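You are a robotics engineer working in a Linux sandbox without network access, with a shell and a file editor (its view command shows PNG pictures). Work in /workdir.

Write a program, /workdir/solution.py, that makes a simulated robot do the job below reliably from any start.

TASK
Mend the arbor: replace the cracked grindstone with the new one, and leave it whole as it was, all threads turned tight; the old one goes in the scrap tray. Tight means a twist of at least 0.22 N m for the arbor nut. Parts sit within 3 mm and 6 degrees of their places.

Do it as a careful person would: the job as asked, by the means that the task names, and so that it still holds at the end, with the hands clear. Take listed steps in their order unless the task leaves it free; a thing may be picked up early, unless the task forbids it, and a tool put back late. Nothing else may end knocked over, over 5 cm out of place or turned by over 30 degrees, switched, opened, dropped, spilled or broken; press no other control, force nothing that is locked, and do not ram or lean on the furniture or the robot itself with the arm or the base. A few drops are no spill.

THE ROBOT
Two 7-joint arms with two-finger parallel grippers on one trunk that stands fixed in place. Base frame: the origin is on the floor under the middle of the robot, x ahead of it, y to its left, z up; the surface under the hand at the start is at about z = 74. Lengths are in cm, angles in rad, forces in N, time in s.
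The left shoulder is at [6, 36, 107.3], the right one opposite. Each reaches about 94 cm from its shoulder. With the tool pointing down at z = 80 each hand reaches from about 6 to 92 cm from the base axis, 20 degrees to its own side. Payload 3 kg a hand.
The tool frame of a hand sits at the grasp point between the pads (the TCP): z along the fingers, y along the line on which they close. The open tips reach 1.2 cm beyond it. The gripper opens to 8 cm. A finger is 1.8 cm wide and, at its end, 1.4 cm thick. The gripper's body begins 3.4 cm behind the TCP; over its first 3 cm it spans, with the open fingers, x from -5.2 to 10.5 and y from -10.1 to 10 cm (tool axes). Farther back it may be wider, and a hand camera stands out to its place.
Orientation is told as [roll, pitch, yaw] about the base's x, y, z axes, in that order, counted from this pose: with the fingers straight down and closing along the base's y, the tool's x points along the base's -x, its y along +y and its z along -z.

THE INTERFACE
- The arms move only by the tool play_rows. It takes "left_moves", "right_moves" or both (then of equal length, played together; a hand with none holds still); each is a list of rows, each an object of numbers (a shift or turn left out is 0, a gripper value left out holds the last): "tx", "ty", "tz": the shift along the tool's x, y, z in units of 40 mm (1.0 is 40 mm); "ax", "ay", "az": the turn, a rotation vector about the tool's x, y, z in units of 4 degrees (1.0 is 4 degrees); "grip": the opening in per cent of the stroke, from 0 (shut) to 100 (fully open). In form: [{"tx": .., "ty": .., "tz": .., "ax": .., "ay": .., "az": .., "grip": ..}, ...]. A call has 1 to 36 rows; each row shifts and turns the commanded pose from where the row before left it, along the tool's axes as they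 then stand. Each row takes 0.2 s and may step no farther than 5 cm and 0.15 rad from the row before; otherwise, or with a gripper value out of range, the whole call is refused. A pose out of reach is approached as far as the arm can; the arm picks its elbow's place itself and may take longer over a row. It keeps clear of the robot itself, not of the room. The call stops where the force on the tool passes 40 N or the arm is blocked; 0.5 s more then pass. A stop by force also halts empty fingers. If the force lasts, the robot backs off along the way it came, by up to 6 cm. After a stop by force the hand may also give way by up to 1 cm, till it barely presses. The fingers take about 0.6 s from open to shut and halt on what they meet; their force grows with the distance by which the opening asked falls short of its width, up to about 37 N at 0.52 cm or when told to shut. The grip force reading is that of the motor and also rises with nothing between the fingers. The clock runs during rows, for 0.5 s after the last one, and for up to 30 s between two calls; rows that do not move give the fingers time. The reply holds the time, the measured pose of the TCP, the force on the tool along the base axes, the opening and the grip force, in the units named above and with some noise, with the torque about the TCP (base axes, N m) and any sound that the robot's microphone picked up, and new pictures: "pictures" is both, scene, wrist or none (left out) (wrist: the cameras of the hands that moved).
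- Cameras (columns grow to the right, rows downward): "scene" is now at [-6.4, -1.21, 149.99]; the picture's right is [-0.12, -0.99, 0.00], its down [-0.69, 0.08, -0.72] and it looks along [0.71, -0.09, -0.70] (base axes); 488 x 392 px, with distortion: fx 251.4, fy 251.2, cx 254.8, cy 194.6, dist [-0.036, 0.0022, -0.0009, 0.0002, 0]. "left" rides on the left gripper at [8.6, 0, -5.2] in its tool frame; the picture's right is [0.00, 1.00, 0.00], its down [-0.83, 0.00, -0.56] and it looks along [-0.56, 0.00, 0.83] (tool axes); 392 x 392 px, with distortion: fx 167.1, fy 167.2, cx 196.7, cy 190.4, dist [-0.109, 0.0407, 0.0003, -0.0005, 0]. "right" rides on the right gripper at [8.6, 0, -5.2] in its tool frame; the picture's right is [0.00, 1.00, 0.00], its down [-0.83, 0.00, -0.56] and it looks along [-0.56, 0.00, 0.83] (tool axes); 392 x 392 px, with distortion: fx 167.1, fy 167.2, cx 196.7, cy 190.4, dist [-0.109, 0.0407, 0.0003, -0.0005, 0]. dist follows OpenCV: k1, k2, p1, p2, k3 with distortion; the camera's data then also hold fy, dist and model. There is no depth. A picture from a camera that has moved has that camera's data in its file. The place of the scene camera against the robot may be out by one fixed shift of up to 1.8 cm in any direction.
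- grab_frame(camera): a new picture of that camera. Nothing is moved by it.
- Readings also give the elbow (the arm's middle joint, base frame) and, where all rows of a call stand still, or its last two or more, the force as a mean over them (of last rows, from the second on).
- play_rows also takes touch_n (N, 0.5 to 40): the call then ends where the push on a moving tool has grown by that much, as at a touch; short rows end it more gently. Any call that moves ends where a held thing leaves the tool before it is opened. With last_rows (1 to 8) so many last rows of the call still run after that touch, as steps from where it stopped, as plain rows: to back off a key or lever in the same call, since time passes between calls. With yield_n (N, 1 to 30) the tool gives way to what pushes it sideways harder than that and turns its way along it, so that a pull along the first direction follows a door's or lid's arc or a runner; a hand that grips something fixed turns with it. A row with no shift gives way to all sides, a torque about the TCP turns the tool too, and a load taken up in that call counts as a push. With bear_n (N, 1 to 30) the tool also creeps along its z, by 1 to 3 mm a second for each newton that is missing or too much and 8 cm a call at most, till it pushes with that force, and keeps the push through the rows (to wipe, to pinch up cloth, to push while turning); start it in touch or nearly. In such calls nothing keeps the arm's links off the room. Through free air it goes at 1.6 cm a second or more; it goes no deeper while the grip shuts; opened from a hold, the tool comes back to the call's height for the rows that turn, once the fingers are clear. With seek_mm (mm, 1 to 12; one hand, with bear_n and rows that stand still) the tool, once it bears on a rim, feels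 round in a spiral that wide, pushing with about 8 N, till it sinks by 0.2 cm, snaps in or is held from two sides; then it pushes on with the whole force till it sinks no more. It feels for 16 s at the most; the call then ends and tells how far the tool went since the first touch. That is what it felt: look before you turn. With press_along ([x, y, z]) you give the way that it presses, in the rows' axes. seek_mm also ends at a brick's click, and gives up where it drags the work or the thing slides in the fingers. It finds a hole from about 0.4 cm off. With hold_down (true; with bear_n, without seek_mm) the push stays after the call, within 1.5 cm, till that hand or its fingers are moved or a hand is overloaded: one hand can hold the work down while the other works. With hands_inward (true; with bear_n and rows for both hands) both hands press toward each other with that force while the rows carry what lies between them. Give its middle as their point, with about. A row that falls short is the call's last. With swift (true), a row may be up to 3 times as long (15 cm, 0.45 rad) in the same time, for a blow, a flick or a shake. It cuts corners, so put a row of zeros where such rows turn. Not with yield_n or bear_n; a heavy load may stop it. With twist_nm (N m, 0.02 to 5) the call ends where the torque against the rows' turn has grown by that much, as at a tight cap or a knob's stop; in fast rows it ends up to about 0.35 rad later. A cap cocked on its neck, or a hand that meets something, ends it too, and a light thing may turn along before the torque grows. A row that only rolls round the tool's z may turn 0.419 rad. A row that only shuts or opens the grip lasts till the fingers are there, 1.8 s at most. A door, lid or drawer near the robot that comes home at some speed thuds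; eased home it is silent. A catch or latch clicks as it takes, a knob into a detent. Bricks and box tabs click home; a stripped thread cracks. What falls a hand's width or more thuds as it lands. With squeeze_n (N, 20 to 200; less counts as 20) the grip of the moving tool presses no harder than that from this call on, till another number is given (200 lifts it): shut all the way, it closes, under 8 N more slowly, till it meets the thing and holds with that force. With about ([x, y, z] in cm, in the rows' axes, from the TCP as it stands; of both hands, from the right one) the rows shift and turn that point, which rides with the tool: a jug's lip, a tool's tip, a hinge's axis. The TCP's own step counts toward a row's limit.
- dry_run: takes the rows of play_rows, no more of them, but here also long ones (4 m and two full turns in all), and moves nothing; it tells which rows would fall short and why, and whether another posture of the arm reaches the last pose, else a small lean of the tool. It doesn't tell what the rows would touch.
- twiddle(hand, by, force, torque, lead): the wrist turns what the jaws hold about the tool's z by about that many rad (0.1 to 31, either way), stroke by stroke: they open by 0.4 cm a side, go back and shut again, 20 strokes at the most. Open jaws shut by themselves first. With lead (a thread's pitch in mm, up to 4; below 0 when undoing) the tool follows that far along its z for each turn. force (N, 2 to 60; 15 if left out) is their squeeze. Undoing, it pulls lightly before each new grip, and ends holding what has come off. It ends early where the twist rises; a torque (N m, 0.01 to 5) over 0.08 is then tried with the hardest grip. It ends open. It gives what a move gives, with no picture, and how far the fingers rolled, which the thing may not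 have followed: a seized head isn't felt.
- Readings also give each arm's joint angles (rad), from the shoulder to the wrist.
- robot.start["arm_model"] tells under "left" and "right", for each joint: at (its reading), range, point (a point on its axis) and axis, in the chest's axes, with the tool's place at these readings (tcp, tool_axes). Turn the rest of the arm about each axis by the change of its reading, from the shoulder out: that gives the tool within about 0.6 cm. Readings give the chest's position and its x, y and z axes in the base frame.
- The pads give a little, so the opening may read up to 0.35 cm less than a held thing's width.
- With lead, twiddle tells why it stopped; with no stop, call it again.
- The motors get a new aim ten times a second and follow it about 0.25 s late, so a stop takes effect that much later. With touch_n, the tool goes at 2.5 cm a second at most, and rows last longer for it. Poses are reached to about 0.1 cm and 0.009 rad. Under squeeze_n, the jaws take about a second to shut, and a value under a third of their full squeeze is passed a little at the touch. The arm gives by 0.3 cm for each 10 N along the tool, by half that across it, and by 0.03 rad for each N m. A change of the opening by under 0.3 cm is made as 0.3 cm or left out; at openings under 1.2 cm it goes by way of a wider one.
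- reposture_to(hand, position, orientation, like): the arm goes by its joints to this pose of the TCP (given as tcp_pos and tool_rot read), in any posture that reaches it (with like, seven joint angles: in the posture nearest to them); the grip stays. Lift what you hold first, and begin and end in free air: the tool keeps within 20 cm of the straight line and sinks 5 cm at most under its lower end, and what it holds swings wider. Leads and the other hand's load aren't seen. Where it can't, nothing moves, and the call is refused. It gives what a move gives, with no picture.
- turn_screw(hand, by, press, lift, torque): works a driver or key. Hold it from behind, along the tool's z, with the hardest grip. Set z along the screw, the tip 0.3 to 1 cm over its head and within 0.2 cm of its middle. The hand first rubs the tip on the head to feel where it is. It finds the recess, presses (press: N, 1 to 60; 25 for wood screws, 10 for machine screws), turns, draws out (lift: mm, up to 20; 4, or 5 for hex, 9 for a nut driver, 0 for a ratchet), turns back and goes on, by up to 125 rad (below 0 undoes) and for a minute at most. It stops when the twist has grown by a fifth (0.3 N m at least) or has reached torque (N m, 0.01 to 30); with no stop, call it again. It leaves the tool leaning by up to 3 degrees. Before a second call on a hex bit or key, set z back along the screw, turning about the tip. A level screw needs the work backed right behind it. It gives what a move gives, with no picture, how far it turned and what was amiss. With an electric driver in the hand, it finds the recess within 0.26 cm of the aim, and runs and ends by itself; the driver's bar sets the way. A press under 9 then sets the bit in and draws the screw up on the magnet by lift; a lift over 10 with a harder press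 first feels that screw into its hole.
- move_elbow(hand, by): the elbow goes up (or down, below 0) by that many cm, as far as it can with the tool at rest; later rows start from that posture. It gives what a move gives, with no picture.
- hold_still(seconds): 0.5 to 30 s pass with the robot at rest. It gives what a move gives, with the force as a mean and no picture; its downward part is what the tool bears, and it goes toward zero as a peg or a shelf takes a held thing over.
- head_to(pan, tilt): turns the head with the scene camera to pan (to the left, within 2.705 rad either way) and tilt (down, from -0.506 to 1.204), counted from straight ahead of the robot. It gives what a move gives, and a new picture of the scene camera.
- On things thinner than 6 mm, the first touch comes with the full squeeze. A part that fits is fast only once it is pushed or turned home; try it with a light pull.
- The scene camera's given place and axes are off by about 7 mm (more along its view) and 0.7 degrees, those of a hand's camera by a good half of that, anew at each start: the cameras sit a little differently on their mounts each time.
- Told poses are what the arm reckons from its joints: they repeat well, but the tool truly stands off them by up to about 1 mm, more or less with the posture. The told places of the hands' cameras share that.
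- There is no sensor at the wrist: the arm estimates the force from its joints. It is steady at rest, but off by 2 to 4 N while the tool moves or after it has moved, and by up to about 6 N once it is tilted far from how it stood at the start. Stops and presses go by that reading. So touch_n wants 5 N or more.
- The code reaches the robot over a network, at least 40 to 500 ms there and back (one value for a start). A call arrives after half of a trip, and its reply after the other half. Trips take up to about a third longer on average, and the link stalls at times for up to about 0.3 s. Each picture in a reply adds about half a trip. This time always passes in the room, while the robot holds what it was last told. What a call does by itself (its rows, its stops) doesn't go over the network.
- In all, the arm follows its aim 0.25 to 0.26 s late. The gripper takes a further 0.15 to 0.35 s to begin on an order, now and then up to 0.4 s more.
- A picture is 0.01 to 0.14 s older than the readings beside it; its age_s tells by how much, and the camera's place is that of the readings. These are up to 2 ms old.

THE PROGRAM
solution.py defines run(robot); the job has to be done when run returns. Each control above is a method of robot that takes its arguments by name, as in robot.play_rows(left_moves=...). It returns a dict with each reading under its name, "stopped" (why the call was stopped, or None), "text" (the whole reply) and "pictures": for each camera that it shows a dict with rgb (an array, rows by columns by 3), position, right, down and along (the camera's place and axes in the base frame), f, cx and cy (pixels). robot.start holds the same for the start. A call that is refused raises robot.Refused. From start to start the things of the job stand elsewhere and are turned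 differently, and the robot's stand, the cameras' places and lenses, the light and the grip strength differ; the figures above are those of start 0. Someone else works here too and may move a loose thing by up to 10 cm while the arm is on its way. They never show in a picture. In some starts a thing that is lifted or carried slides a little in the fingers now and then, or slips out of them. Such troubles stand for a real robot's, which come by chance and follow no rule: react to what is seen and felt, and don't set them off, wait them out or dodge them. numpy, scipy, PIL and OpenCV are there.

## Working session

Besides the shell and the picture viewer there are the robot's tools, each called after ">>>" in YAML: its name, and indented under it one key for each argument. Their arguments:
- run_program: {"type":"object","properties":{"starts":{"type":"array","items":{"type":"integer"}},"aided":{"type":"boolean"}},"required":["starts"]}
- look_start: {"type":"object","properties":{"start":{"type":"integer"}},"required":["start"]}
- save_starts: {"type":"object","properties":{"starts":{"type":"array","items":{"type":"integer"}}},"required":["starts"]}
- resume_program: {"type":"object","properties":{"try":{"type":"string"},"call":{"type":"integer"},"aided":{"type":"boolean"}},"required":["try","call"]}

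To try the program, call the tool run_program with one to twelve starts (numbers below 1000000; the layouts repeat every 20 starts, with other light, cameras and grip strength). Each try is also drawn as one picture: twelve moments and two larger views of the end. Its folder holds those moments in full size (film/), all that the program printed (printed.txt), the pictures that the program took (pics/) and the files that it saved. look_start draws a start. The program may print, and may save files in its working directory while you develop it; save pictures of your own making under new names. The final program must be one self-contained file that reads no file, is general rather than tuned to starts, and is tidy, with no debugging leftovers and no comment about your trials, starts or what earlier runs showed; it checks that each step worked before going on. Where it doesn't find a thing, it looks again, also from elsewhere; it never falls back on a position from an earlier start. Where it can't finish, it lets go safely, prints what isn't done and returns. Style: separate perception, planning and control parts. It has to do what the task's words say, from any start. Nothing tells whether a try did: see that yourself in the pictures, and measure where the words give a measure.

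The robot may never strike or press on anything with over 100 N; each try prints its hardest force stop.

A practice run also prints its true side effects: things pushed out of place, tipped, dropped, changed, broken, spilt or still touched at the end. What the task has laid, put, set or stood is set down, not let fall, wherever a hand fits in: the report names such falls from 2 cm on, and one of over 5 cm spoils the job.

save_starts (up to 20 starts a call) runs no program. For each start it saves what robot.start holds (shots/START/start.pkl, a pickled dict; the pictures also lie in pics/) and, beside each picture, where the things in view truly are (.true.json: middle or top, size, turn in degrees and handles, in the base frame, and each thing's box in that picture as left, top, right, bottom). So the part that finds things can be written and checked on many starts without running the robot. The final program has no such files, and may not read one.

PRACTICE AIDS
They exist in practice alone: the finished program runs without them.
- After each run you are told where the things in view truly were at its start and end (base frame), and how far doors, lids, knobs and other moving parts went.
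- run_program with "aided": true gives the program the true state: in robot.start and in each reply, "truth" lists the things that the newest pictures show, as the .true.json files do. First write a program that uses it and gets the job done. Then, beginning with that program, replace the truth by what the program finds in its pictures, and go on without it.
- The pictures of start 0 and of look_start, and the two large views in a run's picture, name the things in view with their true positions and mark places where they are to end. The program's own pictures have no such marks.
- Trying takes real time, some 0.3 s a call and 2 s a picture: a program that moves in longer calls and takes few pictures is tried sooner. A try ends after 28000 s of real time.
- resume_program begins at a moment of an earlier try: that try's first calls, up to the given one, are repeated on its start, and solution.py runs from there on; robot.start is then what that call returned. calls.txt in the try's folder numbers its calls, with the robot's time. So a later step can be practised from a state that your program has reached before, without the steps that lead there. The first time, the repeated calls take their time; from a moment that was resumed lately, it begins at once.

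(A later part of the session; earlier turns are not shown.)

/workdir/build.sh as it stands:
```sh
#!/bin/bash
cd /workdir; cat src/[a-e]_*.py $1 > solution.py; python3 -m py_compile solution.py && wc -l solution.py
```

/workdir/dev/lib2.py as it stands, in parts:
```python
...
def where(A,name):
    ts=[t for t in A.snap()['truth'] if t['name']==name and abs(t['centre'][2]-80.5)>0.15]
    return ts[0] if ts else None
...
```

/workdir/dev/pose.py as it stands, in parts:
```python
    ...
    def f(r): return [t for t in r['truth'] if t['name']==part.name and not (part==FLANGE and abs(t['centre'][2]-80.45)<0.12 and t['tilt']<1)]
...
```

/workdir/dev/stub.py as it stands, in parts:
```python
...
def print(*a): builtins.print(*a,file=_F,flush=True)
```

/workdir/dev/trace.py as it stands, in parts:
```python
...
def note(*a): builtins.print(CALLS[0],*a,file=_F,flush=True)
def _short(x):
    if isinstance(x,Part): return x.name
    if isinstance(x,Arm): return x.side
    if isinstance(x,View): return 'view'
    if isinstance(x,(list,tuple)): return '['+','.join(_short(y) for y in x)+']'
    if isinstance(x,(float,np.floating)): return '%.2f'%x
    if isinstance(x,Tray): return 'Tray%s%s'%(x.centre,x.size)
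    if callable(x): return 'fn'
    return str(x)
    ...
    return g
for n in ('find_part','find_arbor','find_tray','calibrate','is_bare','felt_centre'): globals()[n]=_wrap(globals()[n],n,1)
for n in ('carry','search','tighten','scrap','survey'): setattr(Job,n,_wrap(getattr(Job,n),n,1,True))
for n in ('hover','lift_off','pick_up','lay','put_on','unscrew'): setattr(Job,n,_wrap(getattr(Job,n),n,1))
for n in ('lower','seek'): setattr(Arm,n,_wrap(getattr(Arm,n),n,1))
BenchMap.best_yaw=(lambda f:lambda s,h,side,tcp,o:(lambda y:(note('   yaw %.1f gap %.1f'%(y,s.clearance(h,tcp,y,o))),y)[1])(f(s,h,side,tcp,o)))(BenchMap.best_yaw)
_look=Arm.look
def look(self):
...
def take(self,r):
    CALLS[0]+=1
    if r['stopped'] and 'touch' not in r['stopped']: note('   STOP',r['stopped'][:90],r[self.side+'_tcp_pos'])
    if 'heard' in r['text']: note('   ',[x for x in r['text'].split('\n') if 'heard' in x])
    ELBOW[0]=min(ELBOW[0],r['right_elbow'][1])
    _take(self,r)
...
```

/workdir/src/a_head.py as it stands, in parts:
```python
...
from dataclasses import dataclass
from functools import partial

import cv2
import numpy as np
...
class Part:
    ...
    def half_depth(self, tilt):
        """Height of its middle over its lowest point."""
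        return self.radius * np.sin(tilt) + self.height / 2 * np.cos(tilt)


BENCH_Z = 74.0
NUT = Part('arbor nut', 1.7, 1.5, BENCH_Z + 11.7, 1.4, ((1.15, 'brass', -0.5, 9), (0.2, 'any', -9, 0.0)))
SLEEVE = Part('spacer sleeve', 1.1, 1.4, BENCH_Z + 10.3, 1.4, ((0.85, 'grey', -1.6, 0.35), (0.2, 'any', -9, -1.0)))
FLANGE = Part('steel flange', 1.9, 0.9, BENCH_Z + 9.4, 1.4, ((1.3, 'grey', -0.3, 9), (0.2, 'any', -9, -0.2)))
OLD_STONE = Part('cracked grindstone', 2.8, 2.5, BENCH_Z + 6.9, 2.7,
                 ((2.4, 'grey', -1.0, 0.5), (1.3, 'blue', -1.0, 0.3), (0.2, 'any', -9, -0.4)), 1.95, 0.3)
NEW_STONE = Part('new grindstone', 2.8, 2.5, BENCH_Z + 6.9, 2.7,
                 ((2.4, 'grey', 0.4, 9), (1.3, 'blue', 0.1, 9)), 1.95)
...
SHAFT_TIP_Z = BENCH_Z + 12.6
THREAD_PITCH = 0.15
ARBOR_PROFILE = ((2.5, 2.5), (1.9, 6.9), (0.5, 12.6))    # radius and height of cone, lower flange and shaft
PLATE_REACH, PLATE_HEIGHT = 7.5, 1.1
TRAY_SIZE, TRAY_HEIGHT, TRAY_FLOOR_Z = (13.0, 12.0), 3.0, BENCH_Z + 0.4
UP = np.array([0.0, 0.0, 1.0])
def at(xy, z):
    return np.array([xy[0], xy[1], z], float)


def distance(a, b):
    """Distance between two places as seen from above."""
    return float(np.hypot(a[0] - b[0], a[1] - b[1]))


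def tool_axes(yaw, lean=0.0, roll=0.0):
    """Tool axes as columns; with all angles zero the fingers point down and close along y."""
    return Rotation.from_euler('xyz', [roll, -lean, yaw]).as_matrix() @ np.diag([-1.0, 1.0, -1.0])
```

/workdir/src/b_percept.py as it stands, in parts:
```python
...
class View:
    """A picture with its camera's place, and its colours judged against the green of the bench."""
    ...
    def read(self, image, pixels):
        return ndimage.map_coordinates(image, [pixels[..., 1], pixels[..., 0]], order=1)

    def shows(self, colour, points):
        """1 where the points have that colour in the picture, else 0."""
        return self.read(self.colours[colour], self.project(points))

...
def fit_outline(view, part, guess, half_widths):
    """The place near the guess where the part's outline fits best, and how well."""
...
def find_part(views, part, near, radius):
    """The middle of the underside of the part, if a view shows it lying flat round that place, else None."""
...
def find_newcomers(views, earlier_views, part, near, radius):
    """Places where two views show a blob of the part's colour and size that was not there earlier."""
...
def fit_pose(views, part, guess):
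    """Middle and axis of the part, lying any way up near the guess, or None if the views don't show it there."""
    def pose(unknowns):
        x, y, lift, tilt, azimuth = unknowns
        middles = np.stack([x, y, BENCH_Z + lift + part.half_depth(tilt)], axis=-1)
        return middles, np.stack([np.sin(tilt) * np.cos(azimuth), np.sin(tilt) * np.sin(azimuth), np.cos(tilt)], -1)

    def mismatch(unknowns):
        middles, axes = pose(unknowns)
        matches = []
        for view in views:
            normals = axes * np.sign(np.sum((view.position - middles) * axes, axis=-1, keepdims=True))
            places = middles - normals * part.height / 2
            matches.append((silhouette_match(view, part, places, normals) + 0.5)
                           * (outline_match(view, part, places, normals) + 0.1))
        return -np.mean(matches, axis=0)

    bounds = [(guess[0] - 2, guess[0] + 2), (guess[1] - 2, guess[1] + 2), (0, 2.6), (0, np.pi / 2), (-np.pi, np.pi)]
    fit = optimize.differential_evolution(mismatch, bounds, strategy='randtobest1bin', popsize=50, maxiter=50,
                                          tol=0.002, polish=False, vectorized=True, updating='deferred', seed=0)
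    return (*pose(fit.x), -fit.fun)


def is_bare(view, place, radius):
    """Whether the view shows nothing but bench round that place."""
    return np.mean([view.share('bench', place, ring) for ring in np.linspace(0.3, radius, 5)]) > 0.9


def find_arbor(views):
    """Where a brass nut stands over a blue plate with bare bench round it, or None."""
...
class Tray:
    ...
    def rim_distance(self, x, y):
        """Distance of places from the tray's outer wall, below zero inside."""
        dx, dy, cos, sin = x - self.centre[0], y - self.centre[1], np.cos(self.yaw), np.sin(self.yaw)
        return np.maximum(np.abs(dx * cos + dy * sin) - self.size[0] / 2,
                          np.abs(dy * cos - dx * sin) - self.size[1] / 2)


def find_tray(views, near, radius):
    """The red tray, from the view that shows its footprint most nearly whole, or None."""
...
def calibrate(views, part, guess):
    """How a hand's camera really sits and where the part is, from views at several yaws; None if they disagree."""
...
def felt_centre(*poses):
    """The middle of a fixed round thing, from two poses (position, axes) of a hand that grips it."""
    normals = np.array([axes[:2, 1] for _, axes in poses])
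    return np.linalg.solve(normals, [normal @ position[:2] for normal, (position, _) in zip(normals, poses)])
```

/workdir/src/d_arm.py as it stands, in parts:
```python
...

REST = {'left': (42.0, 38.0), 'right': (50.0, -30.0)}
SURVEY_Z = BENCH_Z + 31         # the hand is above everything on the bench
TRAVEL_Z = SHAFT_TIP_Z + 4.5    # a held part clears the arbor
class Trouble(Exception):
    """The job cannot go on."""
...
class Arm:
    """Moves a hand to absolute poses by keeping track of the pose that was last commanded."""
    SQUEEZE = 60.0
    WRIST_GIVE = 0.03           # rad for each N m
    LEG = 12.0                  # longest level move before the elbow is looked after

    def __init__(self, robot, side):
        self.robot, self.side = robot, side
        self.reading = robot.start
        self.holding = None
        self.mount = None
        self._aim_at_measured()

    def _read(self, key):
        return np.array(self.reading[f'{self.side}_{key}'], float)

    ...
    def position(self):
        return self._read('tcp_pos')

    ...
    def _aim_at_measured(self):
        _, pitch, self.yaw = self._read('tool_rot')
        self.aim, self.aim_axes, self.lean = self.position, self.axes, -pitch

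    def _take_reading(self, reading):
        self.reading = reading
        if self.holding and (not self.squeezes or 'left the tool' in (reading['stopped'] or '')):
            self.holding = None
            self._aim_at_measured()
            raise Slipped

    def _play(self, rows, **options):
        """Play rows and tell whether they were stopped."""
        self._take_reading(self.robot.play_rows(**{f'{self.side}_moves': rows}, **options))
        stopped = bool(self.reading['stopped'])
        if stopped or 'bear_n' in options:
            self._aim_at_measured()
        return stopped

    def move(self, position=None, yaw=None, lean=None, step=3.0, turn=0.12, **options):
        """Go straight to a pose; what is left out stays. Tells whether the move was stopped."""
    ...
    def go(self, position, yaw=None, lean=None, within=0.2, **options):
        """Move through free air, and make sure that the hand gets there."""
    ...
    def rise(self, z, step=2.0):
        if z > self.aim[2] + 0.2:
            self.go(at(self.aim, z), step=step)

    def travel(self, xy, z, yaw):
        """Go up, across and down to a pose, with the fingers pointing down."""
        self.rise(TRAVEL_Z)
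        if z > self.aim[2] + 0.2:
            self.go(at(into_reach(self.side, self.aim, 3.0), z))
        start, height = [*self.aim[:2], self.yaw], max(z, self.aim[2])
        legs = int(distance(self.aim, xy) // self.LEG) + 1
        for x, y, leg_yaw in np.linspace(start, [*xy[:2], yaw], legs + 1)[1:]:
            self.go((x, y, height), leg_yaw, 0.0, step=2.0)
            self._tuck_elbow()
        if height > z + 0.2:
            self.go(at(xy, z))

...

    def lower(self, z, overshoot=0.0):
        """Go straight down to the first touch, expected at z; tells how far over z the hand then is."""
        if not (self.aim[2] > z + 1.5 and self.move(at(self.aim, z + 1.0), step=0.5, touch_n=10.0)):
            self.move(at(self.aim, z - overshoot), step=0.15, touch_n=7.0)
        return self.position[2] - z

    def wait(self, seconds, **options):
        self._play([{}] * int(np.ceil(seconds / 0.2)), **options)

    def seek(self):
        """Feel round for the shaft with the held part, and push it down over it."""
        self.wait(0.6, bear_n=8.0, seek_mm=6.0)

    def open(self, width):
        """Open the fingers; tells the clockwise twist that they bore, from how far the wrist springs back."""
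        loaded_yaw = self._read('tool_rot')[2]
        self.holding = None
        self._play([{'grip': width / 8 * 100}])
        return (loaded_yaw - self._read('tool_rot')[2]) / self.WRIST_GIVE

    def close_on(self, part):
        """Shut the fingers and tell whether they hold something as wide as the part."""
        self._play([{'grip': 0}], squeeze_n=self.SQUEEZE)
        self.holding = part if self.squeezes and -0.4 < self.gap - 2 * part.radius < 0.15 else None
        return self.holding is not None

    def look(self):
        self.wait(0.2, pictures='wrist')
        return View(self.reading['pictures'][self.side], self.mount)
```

```bash
cd /workdir && cat > src/c_plan.py <<'E'


# ======================================================================================================
# Planning
# ======================================================================================================

SHOULDER = {'left': (6.0, 36.0), 'right': (6.0, -36.0)}
REACH = 78.5                    # from the shoulder, seen from above, with the fingers pointing down
WRIST_HEIGHT = 20.7             # of the wrist over the TCP
WRIST_RANGE = (-1.85, 2.4)      # yaw of the hand against the bearing of its arm
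YAWS = np.arange(-2.4, 2.81, 0.1)
MOST_LEAN = 0.42                # farther, the hand's camera would touch the bench

# Boxes of the hand in tool axes: middle x and y, half length and width, height of the underside over the TCP.
HAND_BOXES = ((0.0, 0.0, 2.3, 10.3, 3.4),      # body
              (-3.9, 0.0, 1.3, 1.9, 4.5),      # back of the body
              (9.3, 0.0, 2.0, 2.0, 4.8),       # camera
              (5.2, 0.0, 2.8, 1.5, 7.0),       # camera bracket
              (0.0, 0.0, 4.4, 4.4, 11.0))      # wrist


@dataclass
class Stance:
    """A pose of the hand with the opening of its fingers, and the least gap to its surroundings there."""
    tcp: np.ndarray
    yaw: float
    lean: float
    opening: float
    room: float


def bearing(side, xy):
    return float(np.arctan2(xy[1] - SHOULDER[side][1], xy[0] - SHOULDER[side][0]))


def within_reach(side, xy, margin=0.0):
    return np.hypot(xy[0] - SHOULDER[side][0], xy[1] - SHOULDER[side][1]) <= REACH - margin


def into_reach(side, xy, margin=0.0, least=0.0):
    """The place nearest to xy that the arm reaches with this margin, at least that far from the shoulder."""
    arm = np.asarray(xy[:2], float) - SHOULDER[side]
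    length = np.linalg.norm(arm)
    return SHOULDER[side] + arm * np.clip(length, least, REACH - margin) / length


def reaches(side, tcp, yaw, lean):
    wrist = tcp - WRIST_HEIGHT * tool_axes(yaw, lean)[:, 2]
    return within_reach(side, wrist, -0.5) and WRIST_RANGE[0] < yaw - bearing(side, wrist) < WRIST_RANGE[1]


def opening_for(part):
    return min(8.0, 2 * part.radius + 1.8)


def flattest_lean(stance, axis):
    """The lean at which a part that was gripped in this stance, with its axis that way, lies most nearly flat."""
    held_axis = tool_axes(stance.yaw, stance.lean).T @ axis
    return max((0.0, stance.lean, -MOST_LEAN), key=lambda lean: min(abs(tool_axes(0, lean)[2] @ held_axis), 0.95))


class BenchMap:
    """What stands on the bench round the arbor; chooses free spots and stances of the hand."""
    CELL = 0.5

    def __init__(self, axis, views, tray, loose, mounted):
        self.axis, self.tray, self.loose, self.mounted = axis, tray, loose, mounted
        self.x, self.y = np.meshgrid(axis[0] + np.arange(-32, 32, self.CELL),
                                     axis[1] + np.arange(-56, 50, self.CELL), indexing='ij')
        cells = np.stack([self.x, self.y, np.full_like(self.x, BENCH_Z)], axis=-1)
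        bare = np.any([view.shows('bench', cells) > 0.5 for view in views], axis=0)
        bare = ndimage.binary_opening(ndimage.binary_closing(bare), iterations=2)
        for part, place in loose.items():
            bare |= self._distance(place) < part.radius + 1.5
        plate = ~bare & (self._distance(axis) < PLATE_REACH)
        self.bare = bare | (tray.rim_distance(self.x, self.y) < 2.5) & ~plate
        self.fixed = np.where(plate, PLATE_HEIGHT, self._unknown_heights(self.bare | plate))
        for radius, height in ARBOR_PROFILE:
            self.fixed[self._distance(axis) <= radius] = height

    def _distance(self, xy):
        return np.hypot(self.x - xy[0], self.y - xy[1])

    def _unknown_heights(self, known):
        """What hides the bench is taken to rise steeply from its near edge; beside the bench is wall."""
        last_known = np.maximum.accumulate(np.where(known, self.x, -np.inf), axis=0)
        heights = np.where(known, 0.0, np.minimum(2.0 + 2.0 * (self.x - last_known), 40.0))
        heights[np.isinf(last_known) & known.any(axis=0)] = 0.0
        return heights

    def occupy(self, xy, radius):
        """Note that something stands where the bench was taken to be bare."""
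        self.fixed[self._distance(xy) <= radius] += 2.0

    def on_ground(self, xy):
        return at(xy, TRAY_FLOOR_Z if self.tray.rim_distance(*xy[:2]) < 0 else BENCH_Z)

    def _heights(self, without):
        heights = self.fixed.copy()
        heights[np.abs(self.tray.rim_distance(self.x, self.y) + 0.25) < 0.5] = TRAY_HEIGHT
        tops = [(place, part.radius, place[2] + part.height) for part, place in self.loose.items() if part != without]
        tops += [(self.axis, part.radius, part.seat + part.height) for part in self.mounted]
        for place, radius, top in tops:
            inside = self._distance(place) <= radius
            heights[inside] = np.maximum(heights[inside], top - BENCH_Z)
        return heights

    def _obstacles(self, near, without):
        """Points on and in the things round a place, but for that part."""
        heights = self._heights(without)
        return np.concatenate([np.stack([self.x, self.y, BENCH_Z + np.minimum(heights, top)], axis=-1)
                               [(heights > bottom) & (self._distance(near) < 16)]
                               for bottom, top in ((0, 3), (3, 7), (7, 10), (10, 16), (16, 40))])

    @staticmethod
    def _room(obstacles, tcp, yaw, lean, opening):
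        x, y, z = ((obstacles - tcp) @ tool_axes(yaw, lean)).T
        fingers = [(0.0, side * (opening + width) / 2, 0.9, width / 2, underside)
                   for side in (-1, 1) for width, underside in ((1.4, -1.2), (2.6, 1.2))]
        gaps = []
        for middle_x, middle_y, half_x, half_y, underside in (*HAND_BOXES, *fingers):
            apart = np.stack([np.abs(x - middle_x) - half_x, np.abs(y - middle_y) - half_y, underside + z])
            gaps.append(np.linalg.norm(np.maximum(apart, 0), axis=0) + np.minimum(apart.max(axis=0), 0))
        return float(np.min(gaps, initial=np.inf))

    def stance(self, side, tcp, opening, part=None, yaws=YAWS, leans=(0.0,)):
        """The stance nearest to straight ahead that leaves the hand ample room, or else the most; None if too far."""
        obstacles = self._obstacles(tcp, part)
        stances = [Stance(tcp, float(yaw), lean, opening, self._room(obstacles, tcp, yaw, lean, opening))
                   for lean in leans for yaw in yaws if reaches(side, tcp, yaw, lean)]
        return max(stances, default=None,
                   key=lambda stance: min(stance.room, 2.0) - 0.2 * abs(stance.yaw) - 0.2 * stance.yaw ** 4 / 4)

    def grip(self, side, part, middle, axis=UP):
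        """A stance for gripping the part as it lies: across its rim if there is room, else by its faces."""
        tilt, azimuth = np.arccos(min(abs(axis[2]), 1.0)), np.arctan2(axis[1], axis[0])
        askew = np.abs(np.sin(YAWS - azimuth))
        across_rim, on_rim = YAWS[askew * np.sin(tilt) < 0.2], tilt > 1.1
        ways = [(opening_for(part), across_rim, lean) for lean in ((MOST_LEAN, 0.0) if on_rim else (0.0, MOST_LEAN))]
        ways += [(part.height + 1.8, YAWS[askew > 0.98], lean) for lean in (0.0, MOST_LEAN) if on_rim]
        lowest, stances = middle[2] - part.half_depth(tilt), []
        for opening, yaws, lean in ways:
            height = max(part.half_depth(tilt) + 0.3 if on_rim else part.grip, 1.4 + 0.6 * lean)
            stance = self.stance(side, at(middle, lowest + height), opening, part, yaws, (lean,))
            if stance and stance.room > 0.2:
                return stance
            stances += [stance] if stance else []
        return max(stances, key=lambda stance: stance.room, default=None)

    def room_to_turn(self, side, tcp, first, last):
        """Least room of the hand while it turns at tcp from one yaw and lean to another."""
        obstacles = self._obstacles(tcp, None)
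        return min(self._room(obstacles, tcp, yaw, lean, 8.0) if reaches(side, tcp, yaw, lean) else -np.inf
                   for yaw, lean in np.linspace(first, last, 7))

    def free_spot(self, part, sides, near):
        """A bare spot for the part, well away from edges and other things, that these arms reach."""
        heights = self._heights(part)
        room = ndimage.distance_transform_edt(np.pad(self.bare & (heights == 0), 1))[1:-1, 1:-1] * self.CELL
        headroom = ndimage.distance_transform_edt(heights < 4.0) * self.CELL
        inland = ndimage.distance_transform_edt(ndimage.binary_fill_holes(self.bare)) * self.CELL
        score = (np.minimum(room - part.radius, 5.5) + 0.5 * np.minimum(headroom, 13.0)
                 + 0.4 * np.minimum(inland, 12.0) - 0.06 * self._distance(near))
        for side in sides:
            score[~within_reach(side, (self.x, self.y), margin=5.0)] = -np.inf
        score[room < part.radius + 2.0] = -np.inf
        best = np.unravel_index(np.argmax(score), score.shape)
        return at((self.x[best], self.y[best]), BENCH_Z) if np.isfinite(score[best]) else None
E
python3 - <<'E'
p='/workdir/src/d_arm.py'; s=open(p).read()
a=s.index("    def travel(self"); b=s.index("    def lower(self")
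s=s[:a]+'''    def travel(self, xy, z, yaw=0.0, lean=0.0, turn_first=True):
        """Go up, across and down to a pose, turning the hand before or after the way across."""
        self.rise(TRAVEL_Z)
        if z > self.aim[2] + 0.2:
            self.go(at(into_reach(self.side, self.aim, 3.0), z))
        if turn_first and abs(yaw - self.yaw) + abs(lean - self.lean) > 0.02:
            self.go(self.aim, yaw, lean)
        start, end = self.aim, at(xy, max(z, self.aim[2]))
        for waypoint in np.linspace(start, end, int(distance(start, end) // self.LEG) + 2)[1:]:
            self.go(waypoint, step=4.0 if self.holding else 2.0)
            self._tuck_elbow()
        if abs(yaw - self.yaw) + abs(lean - self.lean) + abs(z - self.aim[2]) > 0.02:
            self.go(at(xy, z), yaw, lean)

    def _tuck_elbow(self):
        """Keep the elbow from drifting outward: the first and third joints share the arm's bearing."""
        joints, aim, yaw = self._read('joint angles'), self.aim, self.yaw
        ahead = bearing(self.side, aim)
        if abs(joints[0] - 0.4 * ahead) > 0.25 and abs(self.lean) < 0.02:
            joints[::2] = 0.4 * ahead, 0.6 * ahead, 0.0, ahead - yaw
            with suppress(self.robot.Refused):
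                self._take_reading(self.robot.reposture_to(hand=self.side, position=aim.tolist(),
                                                           orientation=[0.0, 0.0, float(yaw)], like=joints.tolist()))
                self._aim_at_measured()
                self.go(aim, yaw, 0.0)

'''+s[b:]
s=s.replace("LEG = 12.0 ","LEG = 20.0 ")
s=s.replace("REST = {'left': (42.0, 38.0), 'right': (50.0, -30.0)}\n","")
a=s.index("    def close_on(self"); b=s.index("    def look(self")
s=s[:a]+'''    def close_on(self, part, width=None):
        """Shut the fingers and tell whether they hold something as wide as the part."""
        self._play([{'grip': 0}], squeeze_n=self.SQUEEZE)
        fits = -0.5 < self.gap - (width or 2 * part.radius) < 0.25
        self.holding = part if self.squeezes and fits else None
        return self.holding is not None

'''+s[b:]
open(p,'w').write(s)
E
cat > src/e_job.py <<'E'


# ======================================================================================================
# Control: the job
# ======================================================================================================

REST = {'left': (42.0, 38.0), 'right': (50.0, -30.0)}
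LOOKOUTS = ((55, -12), (45, -25), (50, 5), (68, -15), (35, -10))
SURVEY_OFFSETS = ((-2, -18), (-8, 0), (-2, 14), (-6, 26), (-18, 12), (-18, -12), (6, -8), (6, 8))
INSPECTION_OFFSETS = ((-3, -5), (-8, 0), (-3, 5), (2, 0))
CALIBRATION_POSES = ((0, 4.0, 0.0), (0, 0, -1.0), (0, 0, 1.2), (-4, 0.5, 0.0), (3, 4.0, 0.0), (0, 0, 0.0))
LOOK_HEIGHT = 5.0               # over the gripping pose, for a close look at a part
STROKE = (-1.0, 1.2)            # yaws between which the nut is turned
STROKE_RISE = THREAD_PITCH * (STROKE[1] - STROKE[0]) / (2 * np.pi)
NUT_OPENING = 2 * NUT.radius + 1.1
NUT_FREE_Z = SHAFT_TIP_Z - 0.15     # underside of the nut where it rests on the thread's start
TIGHT, MOST_TWIST = 0.22, 0.6   # N m
MOST_STROKES = 30
ATTEMPTS = 10


class Job:
    """What is known of the bench, and the steps that change it."""

    def __init__(self, robot):
        self.robot = robot
        self.right, self.left = Arm(robot, 'right'), Arm(robot, 'left')
        self.axis = self.map = None
        self.first_views = []
        self.mounted = {OLD_STONE, FLANGE, SLEEVE, NUT}
        self.loose = {}             # part -> middle of its underside
        self.nut_z = NUT.seat

    def steps(self):
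        return [('find the arbor', self.locate_arbor),
                ('find the new grindstone and the scrap tray', self.survey),
                *((f'take off the {part.name}', partial(self.carry, self.right, part, self.park))
                  for part in (NUT, SLEEVE, FLANGE)),
                ('lay the cracked grindstone in the scrap tray', self.scrap),
                *((f'put on the {part.name}', partial(self.carry, self.right, part, self.put_on))
                  for part in (NEW_STONE, FLANGE, SLEEVE, NUT)),
                ('turn the nut tight', self.tighten),
                ('take the hands away', partial(self.rest, self.right))]

    # ---- getting about ----

    def travel(self, arm, xy, z=TRAVEL_Z, yaw=0.0, lean=0.0):
        """Go to a pose over the bench, turning the hand at that end of the way where it has room to."""
        turn_first = True
        if self.map:
            here, there = (self.map.room_to_turn(arm.side, at(place, z), (arm.yaw, arm.lean), (yaw, lean))
                           for place in (arm.aim, xy))
            turn_first = here >= min(there, 1.5)
        arm.travel(xy, z, yaw, lean, turn_first)

    def hover(self, arm, stance):
        if stance is None:
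            raise Trouble(f'a part or its place is out of the {arm.side} arm\'s reach')
        self.travel(arm, stance.tcp, TRAVEL_Z, stance.yaw, stance.lean)

    def rest(self, arm):
        self.travel(arm, REST[arm.side], SURVEY_Z + 5)

    # ---- looking ----

    def look_from(self, arm, xy):
        self.travel(arm, into_reach(arm.side, xy, 4.0, least=42.0), SURVEY_Z)
        return arm.look()

    def look_about(self, arm):
        """Views of the bench from one spot round the arbor after another."""
        for offset in SURVEY_OFFSETS:
            if arm is self.right or offset[1] >= 0:
                yield self.look_from(arm, self.axis + offset)

    def calibrate_on(self, arm, part, guess):
        """Calibrate the hand's camera on a part; gives the part's place, or None if that failed."""
        views = [arm.look()]
        for dx, dz, yaw in CALIBRATION_POSES:
            arm.go(at(into_reach(arm.side, guess[:2] + (dx, 0), 1.0), TRAVEL_Z + dz), yaw)
            views.append(arm.look())
        arm.mount, place = calibrate(views, part, guess) or (None, None)
        return place

    def locate_arbor(self):
        guess = find_arbor([View(picture) for picture in self.robot.start['pictures'].values()])
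        self.rest(self.left)
        for lookout in LOOKOUTS:
            if guess is None:
                guess = find_arbor([self.look_from(self.right, lookout)])
            if guess is not None:
                guess = find_arbor([self.look_from(self.right, guess - (5, 0))])
            place = None if guess is None else self.calibrate_on(self.right, NUT, at(guess, NUT.seat))
            if place is not None:
                self.axis = place[:2]
                return
            guess = None
        raise Trouble('the arbor is not to be seen')

    def survey(self):
        views = self.first_views
        for view in self.look_about(self.right):
            views.append(view)
            if len(views) >= 3:
                stone = find_part(views, NEW_STONE, at(self.axis, BENCH_Z), 45)
                tray = find_tray(views, self.axis, 55)
                if stone is not None and tray is not None:
                    self.loose[NEW_STONE] = stone
                    self.map = BenchMap(self.axis, views, tray, self.loose, self.mounted)
                    return
        raise Trouble('the new grindstone or the scrap tray is not to be seen')

    def relocate_tray(self, arm):
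        for view in chain([arm.look()], self.look_about(arm)):
            tray = find_tray([view], self.map.tray.centre, 25)
            if tray:
                self.map.tray = tray
                return
        raise Trouble('the scrap tray is not to be seen')

    def search_for(self, arm, part):
        """Middle and axis of a part that has gone astray, however it lies."""
        views, inspected = [], [*self.loose.values()]
        for view in self.look_about(arm):
            views.append(view)
            for blob in find_newcomers(views, self.first_views, part, self.axis, 48) if len(views) > 1 else ():
                if all(distance(blob, other) > 1.5 for other in inspected):
                    inspected.append(blob)
                    pose = self.inspect(arm, part, blob)
                    if pose:
                        return pose
        raise Trouble(f'the {part.name} is not to be seen')

    def inspect(self, arm, part, place):
        """Look at a place from close by and from several sides; gives the part's pose if it lies there."""
        views = []
        for offset in INSPECTION_OFFSETS:
            stance = self.map.stance(arm.side, at(into_reach(arm.side, place[:2] + offset, 1.0), TRAVEL_Z), 8.0)
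            if stance.room > 1.5:
                self.hover(arm, stance)
                views.append(arm.look())
        return fit_pose(views, part, place) if len(views) > 1 else None

    # ---- taking parts ----

    def carry(self, arm, part, deliver):
        """Take the part from wherever it is and deliver it; fetch it again if it slips."""
        for _ in range(ATTEMPTS):
            try:
                if not (part in self.mounted and self.lift_off(part)):
                    self.pick_up(arm, part)
                if deliver(arm, part):
                    return
            except Slipped:
                arm.wait(2.0)
                arm.open(opening_for(part))
                self.loose.pop(part, None)
                if arm is self.right and distance(arm.position, self.axis) < 7.0:
                    self.mounted.add(part)
        raise Trouble(f'the {part.name} does not stay in the fingers')

    def lift_off(self, part):
        """Lift the part off the shaft; tells whether the fingers found it there."""
        arm = self.right
        self.travel(arm, self.axis)
        if part == NUT:
            found = self.unscrew()
        else:
            arm.open(opening_for(part))
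            arm.lower(part.seat + part.grip)
            found = arm.close_on(part)
        self.mounted.discard(part)
        if not found:
            arm.open(opening_for(part))
        arm.rise(TRAVEL_Z, step=0.7)
        return found

    def pick_up(self, arm, part):
        """Take the part from the bench, level in the upright hand."""
        for _ in range(ATTEMPTS):
            place = self.loose.pop(part, None)
            if place is None:
                arm.rise(TRAVEL_Z)
            else:
                stance = self.map.grip(arm.side, part, place + UP * part.height / 2)
                self.hover(arm, stance)
            seen = find_part([arm.look()], part, self.map.on_ground(arm.position), 14)
            if seen is None:
                self.retrieve(arm, part, *self.search_for(arm, part))
            elif place is None or distance(seen, place) > 1.0:
                self.loose[part] = self.map.on_ground(seen)
            elif stance.lean:
                self.retrieve(arm, part, seen + UP * part.height / 2, UP)
            else:
                arm.open(stance.opening)
                arm.lower(stance.tcp[2] + LOOK_HEIGHT)
                seen = find_part([arm.look()], part, place, 1.5)
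                if seen is not None and self.seize(arm, part, at(seen, stance.tcp[2])):
                    return
        raise Trouble(f'the fingers get no hold of the {part.name}')

    def seize(self, arm, part, tcp, width=None):
        """Come down on the part with open fingers and lift it; tells whether they got hold of it."""
        opening = min(arm.gap, 8.0)
        arm.go(at(tcp, arm.aim[2]), within=0.1)
        if not (arm.lower(tcp[2]) < 0.5 and arm.close_on(part, width)):
            arm.open(opening)
        arm.rise(TRAVEL_Z)
        return arm.holding is not None

    def retrieve(self, arm, part, middle, axis):
        """Grip a part that lies awkwardly as best the hand can, and lay it down in the open, flat if possible."""
        stance = self.map.grip(arm.side, part, middle, axis)
        self.hover(arm, stance)
        arm.open(stance.opening)
        width = part.height if stance.opening < opening_for(part) else 2 * part.radius
        if self.seize(arm, part, stance.tcp, width):
            spot = self.find_room(arm, part, (arm.side,), self.axis)
            lean, upright_z = flattest_lean(stance, axis), BENCH_Z + part.radius + 0.5
            self.hover(arm, self.map.stance(arm.side, at(spot, BENCH_Z + 1.5), width + 1.0, leans=(lean,)))
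            arm.lower(upright_z, overshoot=part.radius)
            arm.open(width + 1.0)
            self.loose[part] = spot

    # ---- delivering parts ----

    def hover_with(self, arm, part, place):
        self.hover(arm, self.map.stance(arm.side, place + UP * part.grip, 2 * part.radius + 1.0))

    def find_room(self, arm, part, sides, near):
        """Take the held part over a bare spot of the bench that these arms reach; gives the spot."""
        for _ in range(ATTEMPTS):
            spot = self.map.free_spot(part, sides, near)
            if spot is None:
                break
            self.hover_with(arm, part, spot)
            if is_bare(arm.look(), spot, part.radius + 1.0):
                return spot
            self.map.occupy(spot, part.radius + 1.0)
        raise Trouble(f'there is no room on the bench for the {part.name}')

    def lay(self, arm, part, place):
        """Lay the held part down on the place that the hand is over; tells whether nothing was in the way."""
        grip_z = place[2] + part.grip
        arm.go(at(place, grip_z + 4.0), step=1.5)
        if arm.lower(grip_z, overshoot=0.8) > 1.0:
            return False
        arm.open(2 * part.radius + 1.0)
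        arm.rise(grip_z + LOOK_HEIGHT)
        seen = find_part([arm.look()], part, place, 4)
        self.loose[part] = place if seen is None else seen
        return True

    def park(self, arm, part, sides=('right',), near=None):
        """Lay the held part on a bare spot of the bench that these arms reach."""
        while True:
            spot = self.find_room(arm, part, sides, self.axis if near is None else near)
            if self.lay(arm, part, spot):
                return True
            self.map.occupy(spot, part.radius + 1.0)

    def lay_in_tray(self, arm, part):
        """Lay the held part in the tray or, if that is too far, where the other hand can take it."""
        for _ in range(ATTEMPTS):
            centre = self.map.tray.centre
            if not within_reach(arm.side, centre, -1.5):
                return self.park(arm, part, ('left', 'right'), centre)
            place = at(into_reach(arm.side, centre), TRAY_FLOOR_Z)
            self.hover_with(arm, part, place)
            self.relocate_tray(arm)
            if distance(self.map.tray.centre, centre) < 0.7 and distance(arm.position, place) < 0.7:
                if self.lay(arm, part, place):
                    return True
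        raise Trouble(f'the {part.name} does not go into the scrap tray')

    def scrap(self):
        def in_tray():
            return self.map.tray.rim_distance(*self.loose[OLD_STONE][:2]) < 0.5 - OLD_STONE.radius

        self.carry(self.right, OLD_STONE, self.lay_in_tray)
        if not in_tray():
            self.rest(self.right)
            for offset in INSPECTION_OFFSETS:
                place = self.loose[OLD_STONE]
                seen = find_part([self.look_from(self.left, place[:2] + offset)], OLD_STONE, place, 14)
                if seen is not None and self.calibrate_on(self.left, OLD_STONE, seen) is not None:
                    self.carry(self.left, OLD_STONE, self.lay_in_tray)
                    break
            self.rest(self.left)
        if not in_tray():
            raise Trouble('neither hand gets the cracked grindstone into the scrap tray')

    def put_on(self, arm, part):
        """Slide the held part over the shaft; tells whether it went home, else it lies on the bench again."""
        grip_z = (NUT_FREE_Z if part == NUT else part.seat) + part.grip
        self.travel(arm, self.axis)
        arm.go(at(self.axis, SHAFT_TIP_Z + part.grip + 1.0), within=0.08)
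        arm.move(at(self.axis, grip_z - 0.6), step=0.15, touch_n=8.0)
        if part == NUT or arm.position[2] > grip_z + 0.8:
            arm.move(arm.aim + 0.4 * UP)
            arm.seek()
        if arm.position[2] > grip_z + 0.8:
            arm.rise(TRAVEL_Z, step=0.7)
            self.park(arm, part)
            return False
        arm.open(opening_for(part))
        self.mounted.add(part)
        return True

    # ---- the nut ----

    def grip_nut(self, yaw):
        """Take hold of the nut at that yaw with the open fingers; tells whether it is there."""
        arm = self.right
        arm.move(at(self.axis, self.nut_z + NUT.grip), step=0.5, touch_n=10.0)
        arm.move(yaw=yaw, turn=0.3)
        return arm.close_on(NUT) or arm.open(NUT_OPENING) is None or arm.close_on(NUT)

    def unscrew(self):
        """Turn the nut till it comes off in the fingers; tells whether it was on the shaft."""
        arm = self.right
        for _ in range(MOST_STROKES):
            arm.open(NUT_OPENING)
            if not self.grip_nut(STROKE[0]):
                return False
            before = arm.position, arm.axes
            arm.move(yaw=STROKE[1])
            if self.nut_z < NUT.seat + 1.5 * STROKE_RISE:
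                self.axis = felt_centre(before, (arm.position, arm.axes))
            self.nut_z = min(self.nut_z + STROKE_RISE, NUT_FREE_Z)
            if self.nut_z > NUT_FREE_Z - THREAD_PITCH:
                z = arm.position[2]
                arm.move(arm.aim + 0.5 * UP, step=0.1)
                if arm.position[2] > z + 0.3:
                    self.nut_z = NUT_FREE_Z
                    return True
                arm.move(arm.aim - 0.5 * UP, step=0.25)
        raise Trouble('the nut does not come off')

    def tighten(self):
        """Turn the nut down till two strokes have ended against a firm twist, and see that it is home."""
        arm, firm_strokes = self.right, 0
        arm.open(NUT_OPENING)
        for _ in range(MOST_STROKES):
            if not self.grip_nut(STROKE[1]):
                raise Trouble('the nut is not on the shaft')
            stopped = arm.move(yaw=STROKE[0], twist_nm=MOST_TWIST)
            twist = arm.open(NUT_OPENING)
            self.nut_z = max(self.nut_z - STROKE_RISE, NUT.seat)
            firm_strokes += stopped or twist > TIGHT
            if firm_strokes == 2:
                break
        else:
            raise Trouble('the nut does not get tight')
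        self.travel(arm, self.axis)
        seen, _ = fit_outline(arm.look(), NUT, at(self.axis, NUT.seat), (0, 0, 1.0))
        if abs(seen[2] - NUT.seat) > 0.3:
            raise Trouble('the nut is tight but not at its place')

    # ---- giving up ----

    def let_go(self):
        """Lay down what a hand holds, and take the hands away, as far as that can be done."""
        for arm in (self.right, self.left):
            part = arm.holding
            with suppress(Trouble, Slipped, self.robot.Refused):
                if part and part not in self.mounted:
                    self.park(arm, part, (arm.side,), arm.position)
            with suppress(Trouble, Slipped, self.robot.Refused):
                if arm.holding and part not in self.mounted:
                    arm.lower(BENCH_Z + part.grip, overshoot=0.8)
                if arm.gap < 7.0:
                    arm.open(min(8.0, arm.gap + 1.2))
                arm.rise(TRAVEL_Z)


def run(robot):
    job = Job(robot)
    steps = job.steps()
    try:
        while steps:
            steps[0][1]()
            del steps[0]
    except (Trouble, Slipped, robot.Refused) as trouble:
        job.let_go()
        print(f'Stopped: {trouble}. Not done: ' + '; '.join(name for name, _ in steps) + '.')
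    else:
        print('The arbor is mended.')
E
python3 - <<'E'
p='/workdir/src/a_head.py'; s=open(p).read()
s=s.replace("from functools import partial\n","from functools import partial\nfrom itertools import chain\n")
open(p,'w').write(s)
p='/workdir/src/b_percept.py'; s=open(p).read()
s=s.replace("    return (*pose(fit.x), -fit.fun)\n","    return pose(fit.x) if -fit.fun > 0.45 else None\n")
open(p,'w').write(s)
p='/workdir/src/e_job.py'; s=open(p).read()
s=s.replace("""        return arm.close_on(NUT) or arm.open(NUT_OPENING) is None or arm.close_on(NUT)
""","""        if arm.close_on(NUT):
            return True
        arm.open(NUT_OPENING)
        return arm.close_on(NUT)
""")
open(p,'w').write(s)
p='/workdir/dev/trace.py'; s=open(p).read()
s=s.replace("'is_bare','felt_centre')","'is_bare','fit_pose')").replace("'search','tighten'","'search_for','retrieve','tighten'").replace("('hover','lift_off','pick_up','lay','put_on','unscrew')","('hover','lift_off','seize','lay','put_on')")
s=s.replace("    if callable(x)","    if isinstance(x,Stance): return 'Stance%s yaw %.1f lean %.2f open %.1f room %.1f'%(x.tcp,x.yaw,x.lean,x.opening,x.room)\n    if callable(x)")
s='\n'.join(l for l in s.split('\n') if not l.startswith('BenchMap.best_yaw'))
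s=s.replace("_look=Arm.look","""find_newcomers=(lambda f:lambda *a:(lambda r:(note('   newcomers',r[:,:2].round(1).tolist()),r)[1])(f(*a)))(find_newcomers)
_de=optimize.differential_evolution
def de(*a,**k):
    r=_de(*a,**k); note('   de %.2f'%-r.fun,r.x); return r
optimize.differential_evolution=de
_look=Arm.look""")
s=s.replace("if r['stopped'] and 'touch' not in r['stopped']","if r['stopped'] and 'as much as was asked' not in r['stopped']")
open(p,'w').write(s)
E
./build.sh dev/trace.py
```

```text
1134 solution.py
```

>>> run_program:
  starts: [5,9]
  aided: true

```text
start 5: the program ran to its end; ended at 716 s after 382 calls; force stops 0; side effects: none; picture: runs/028_start5/film.png
truly, at the start (base frame, cm): new grindstone middle [40.1, -40.2, 75.2], turned -126.0 degrees; steel flange middle [46.5, -11.0, 83.8], turned -90.0 degrees; spacer sleeve middle [46.5, -11.0, 85.0], turned -90.0 degrees; arbor nut middle [46.5, -11.0, 86.4], turned -90.0 degrees; cracked grindstone middle [46.5, -11.0, 82.1], turned -90.0 degrees; arbor tray top [42.3, 7.6, 74.4], turned -108.0 degrees; leaflet middle [69.1, -22.0, 87.3], turned -100.0 degrees; scrap tray middle [42.3, 7.6, 75.5], turned -108.0 degrees; dressing stick middle [54.5, 28.5, 74.8], turned -4.0 degrees
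truly, at the end (base frame, cm): new grindstone middle [46.5, -11.1, 82.1], turned -126.0 degrees; steel flange middle [46.4, -11.0, 83.8], turned -90.0 degrees; arbor nut middle [46.5, -11.0, 86.4], turned -143.0 degrees; cracked grindstone middle [42.5, 7.7, 75.6], turned -62.0 degrees; arbor tray top [42.3, 7.6, 74.4], turned -108.0 degrees; leaflet middle [69.1, -22.0, 87.3], turned -100.0 degrees; brown mailer right inner wall middle [39.8, 40.6, 74.1], turned to 0.0 degrees (shut 90.0, open 0.0); brown mailer right wall top middle [39.8, 44.5, 74.1], turned to 0.0 degrees (shut 90.0, open 0.0); polish bar middle [39.0, 28.5, 74.8], turned 3.0 degrees; brown mailer right outer wall middle [39.8, 48.5, 74.1], turned to -0.0 degrees (shut 90.0, open 0.0); brown mailer right back ear middle [49.2, 49.9, 74.1], turned to 0.0 degrees (shut 90.0, open 0.0); dressing stick middle [54.5, 28.5, 74.8], turned -4.0 degrees; brown mailer right front ear middle [30.3, 49.9, 74.1], turned to -0.0 degrees (shut 90.0, open 0.0); brown mailer right lid wing middle [58.7, 50.6, 74.1], turned to 0.0 degrees (shut 90.0, open 0.0); brown mailer middle [39.8, 62.0, 74.1], turned -90.0 degrees; brown mailer back wall middle [49.3, 62.0, 74.1], turned to -0.0 degrees (shut 90.0, open 0.0)
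truly, parts that move: brown mailer right inner wall turns from 90 (shut) to 0 (open) degrees: 0 at the start, 0 to 0 on the way, 0 at the end; brown mailer right wall top turns from 90 (shut) to 0 (open) degrees: 0 at the start, 0 to 0 on the way, 0 at the end; brown mailer right outer wall turns from 90 (shut) to 0 (open) degrees: -0 at the start, -0 to -0 on the way, -0 at the end; brown mailer right back ear turns from 90 (shut) to 0 (open) degrees: 0 at the start, 0 to 0 on the way, 0 at the end; brown mailer right front ear turns from 90 (shut) to 0 (open) degrees: -0 at the start, -0 to -0 on the way, -0 at the end; brown mailer right lid wing turns from 90 (shut) to 0 (open) degrees: 0 at the start, 0 to 0 on the way, 0 at the end; brown mailer back wall turns from 90 (shut) to 0 (open) degrees: -0 at the start, -0 to -0 on the way, -0 at the end
The arbor is mended.

start 9: the program ran to its end; ended at 762 s after 364 calls; force stops 0; side effects: none; picture: runs/028_start9/film.png
truly, at the start (base frame, cm): new grindstone middle [40.2, -9.0, 75.2], turned 89.0 degrees; steel flange middle [46.5, -11.0, 83.8], turned -90.0 degrees; spacer sleeve middle [46.5, -11.0, 85.0], turned -90.0 degrees; arbor nut middle [46.5, -11.0, 86.4], turned -90.0 degrees; cracked grindstone middle [46.5, -11.0, 82.1], turned -90.0 degrees; arbor tray top [37.0, 6.9, 74.4], turned -99.0 degrees; dressing stick middle [54.5, 28.5, 74.8], turned -4.0 degrees; scrap tray middle [37.0, 6.9, 75.5], turned -99.0 degrees; leaflet middle [73.6, -5.3, 87.3], turned -107.0 degrees; polish bar middle [39.0, 28.5, 74.8], turned 3.0 degrees
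truly, at the end (base frame, cm): new grindstone middle [46.5, -11.0, 82.1], turned 66.0 degrees; steel flange middle [46.5, -11.0, 83.8], turned -96.0 degrees; arbor nut middle [46.5, -11.0, 86.4], turned -145.0 degrees; cracked grindstone middle [37.0, 7.1, 75.6], turned -55.0 degrees; arbor tray top [37.0, 6.9, 74.4], turned -99.0 degrees; brown mailer right inner wall middle [39.7, 40.6, 74.1], turned to 0.0 degrees (shut 90.0, open 0.0); brown mailer right wall top middle [39.7, 44.5, 74.1], turned to 0.0 degrees (shut 90.0, open 0.0); polish bar middle [39.0, 28.5, 74.8], turned 3.0 degrees; brown mailer right outer wall middle [39.7, 48.5, 74.1], turned to -0.0 degrees (shut 90.0, open 0.0); brown mailer right back ear middle [49.1, 49.9, 74.1], turned to 0.0 degrees (shut 90.0, open 0.0); dressing stick middle [54.5, 28.5, 74.8], turned -4.0 degrees; brown mailer right front ear middle [30.3, 49.9, 74.1], turned to -0.0 degrees (shut 90.0, open 0.0); brown mailer right lid wing middle [58.7, 50.6, 74.1], turned to 0.0 degrees (shut 90.0, open 0.0); brown mailer middle [39.7, 62.0, 74.1], turned -90.0 degrees; brown mailer back wall middle [49.3, 62.0, 74.1], turned to -0.0 degrees (shut 90.0, open 0.0); leaflet middle [73.6, -5.3, 87.3], turned -107.0 degrees
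truly, parts that move: brown mailer right inner wall turns from 90 (shut) to 0 (open) degrees: 0 at the start, 0 to 0 on the way, 0 at the end; brown mailer right wall top turns from 90 (shut) to 0 (open) degrees: 0 at the start, 0 to 0 on the way, 0 at the end; brown mailer right outer wall turns from 90 (shut) to 0 (open) degrees: -0 at the start, -0 to -0 on the way, -0 at the end; brown mailer right back ear turns from 90 (shut) to 0 (open) degrees: 0 at the start, 0 to 0 on the way, 0 at the end; brown mailer right front ear turns from 90 (shut) to 0 (open) degrees: -0 at the start, -0 to -0 on the way, -0 at the end; brown mailer right lid wing turns from 90 (shut) to 0 (open) degrees: 0 at the start, 0 to 0 on the way, 0 at the end; brown mailer back wall turns from 90 (shut) to 0 (open) degrees: -0 at the start, -0 to -0 on the way, -0 at the end
The arbor is mended.
```

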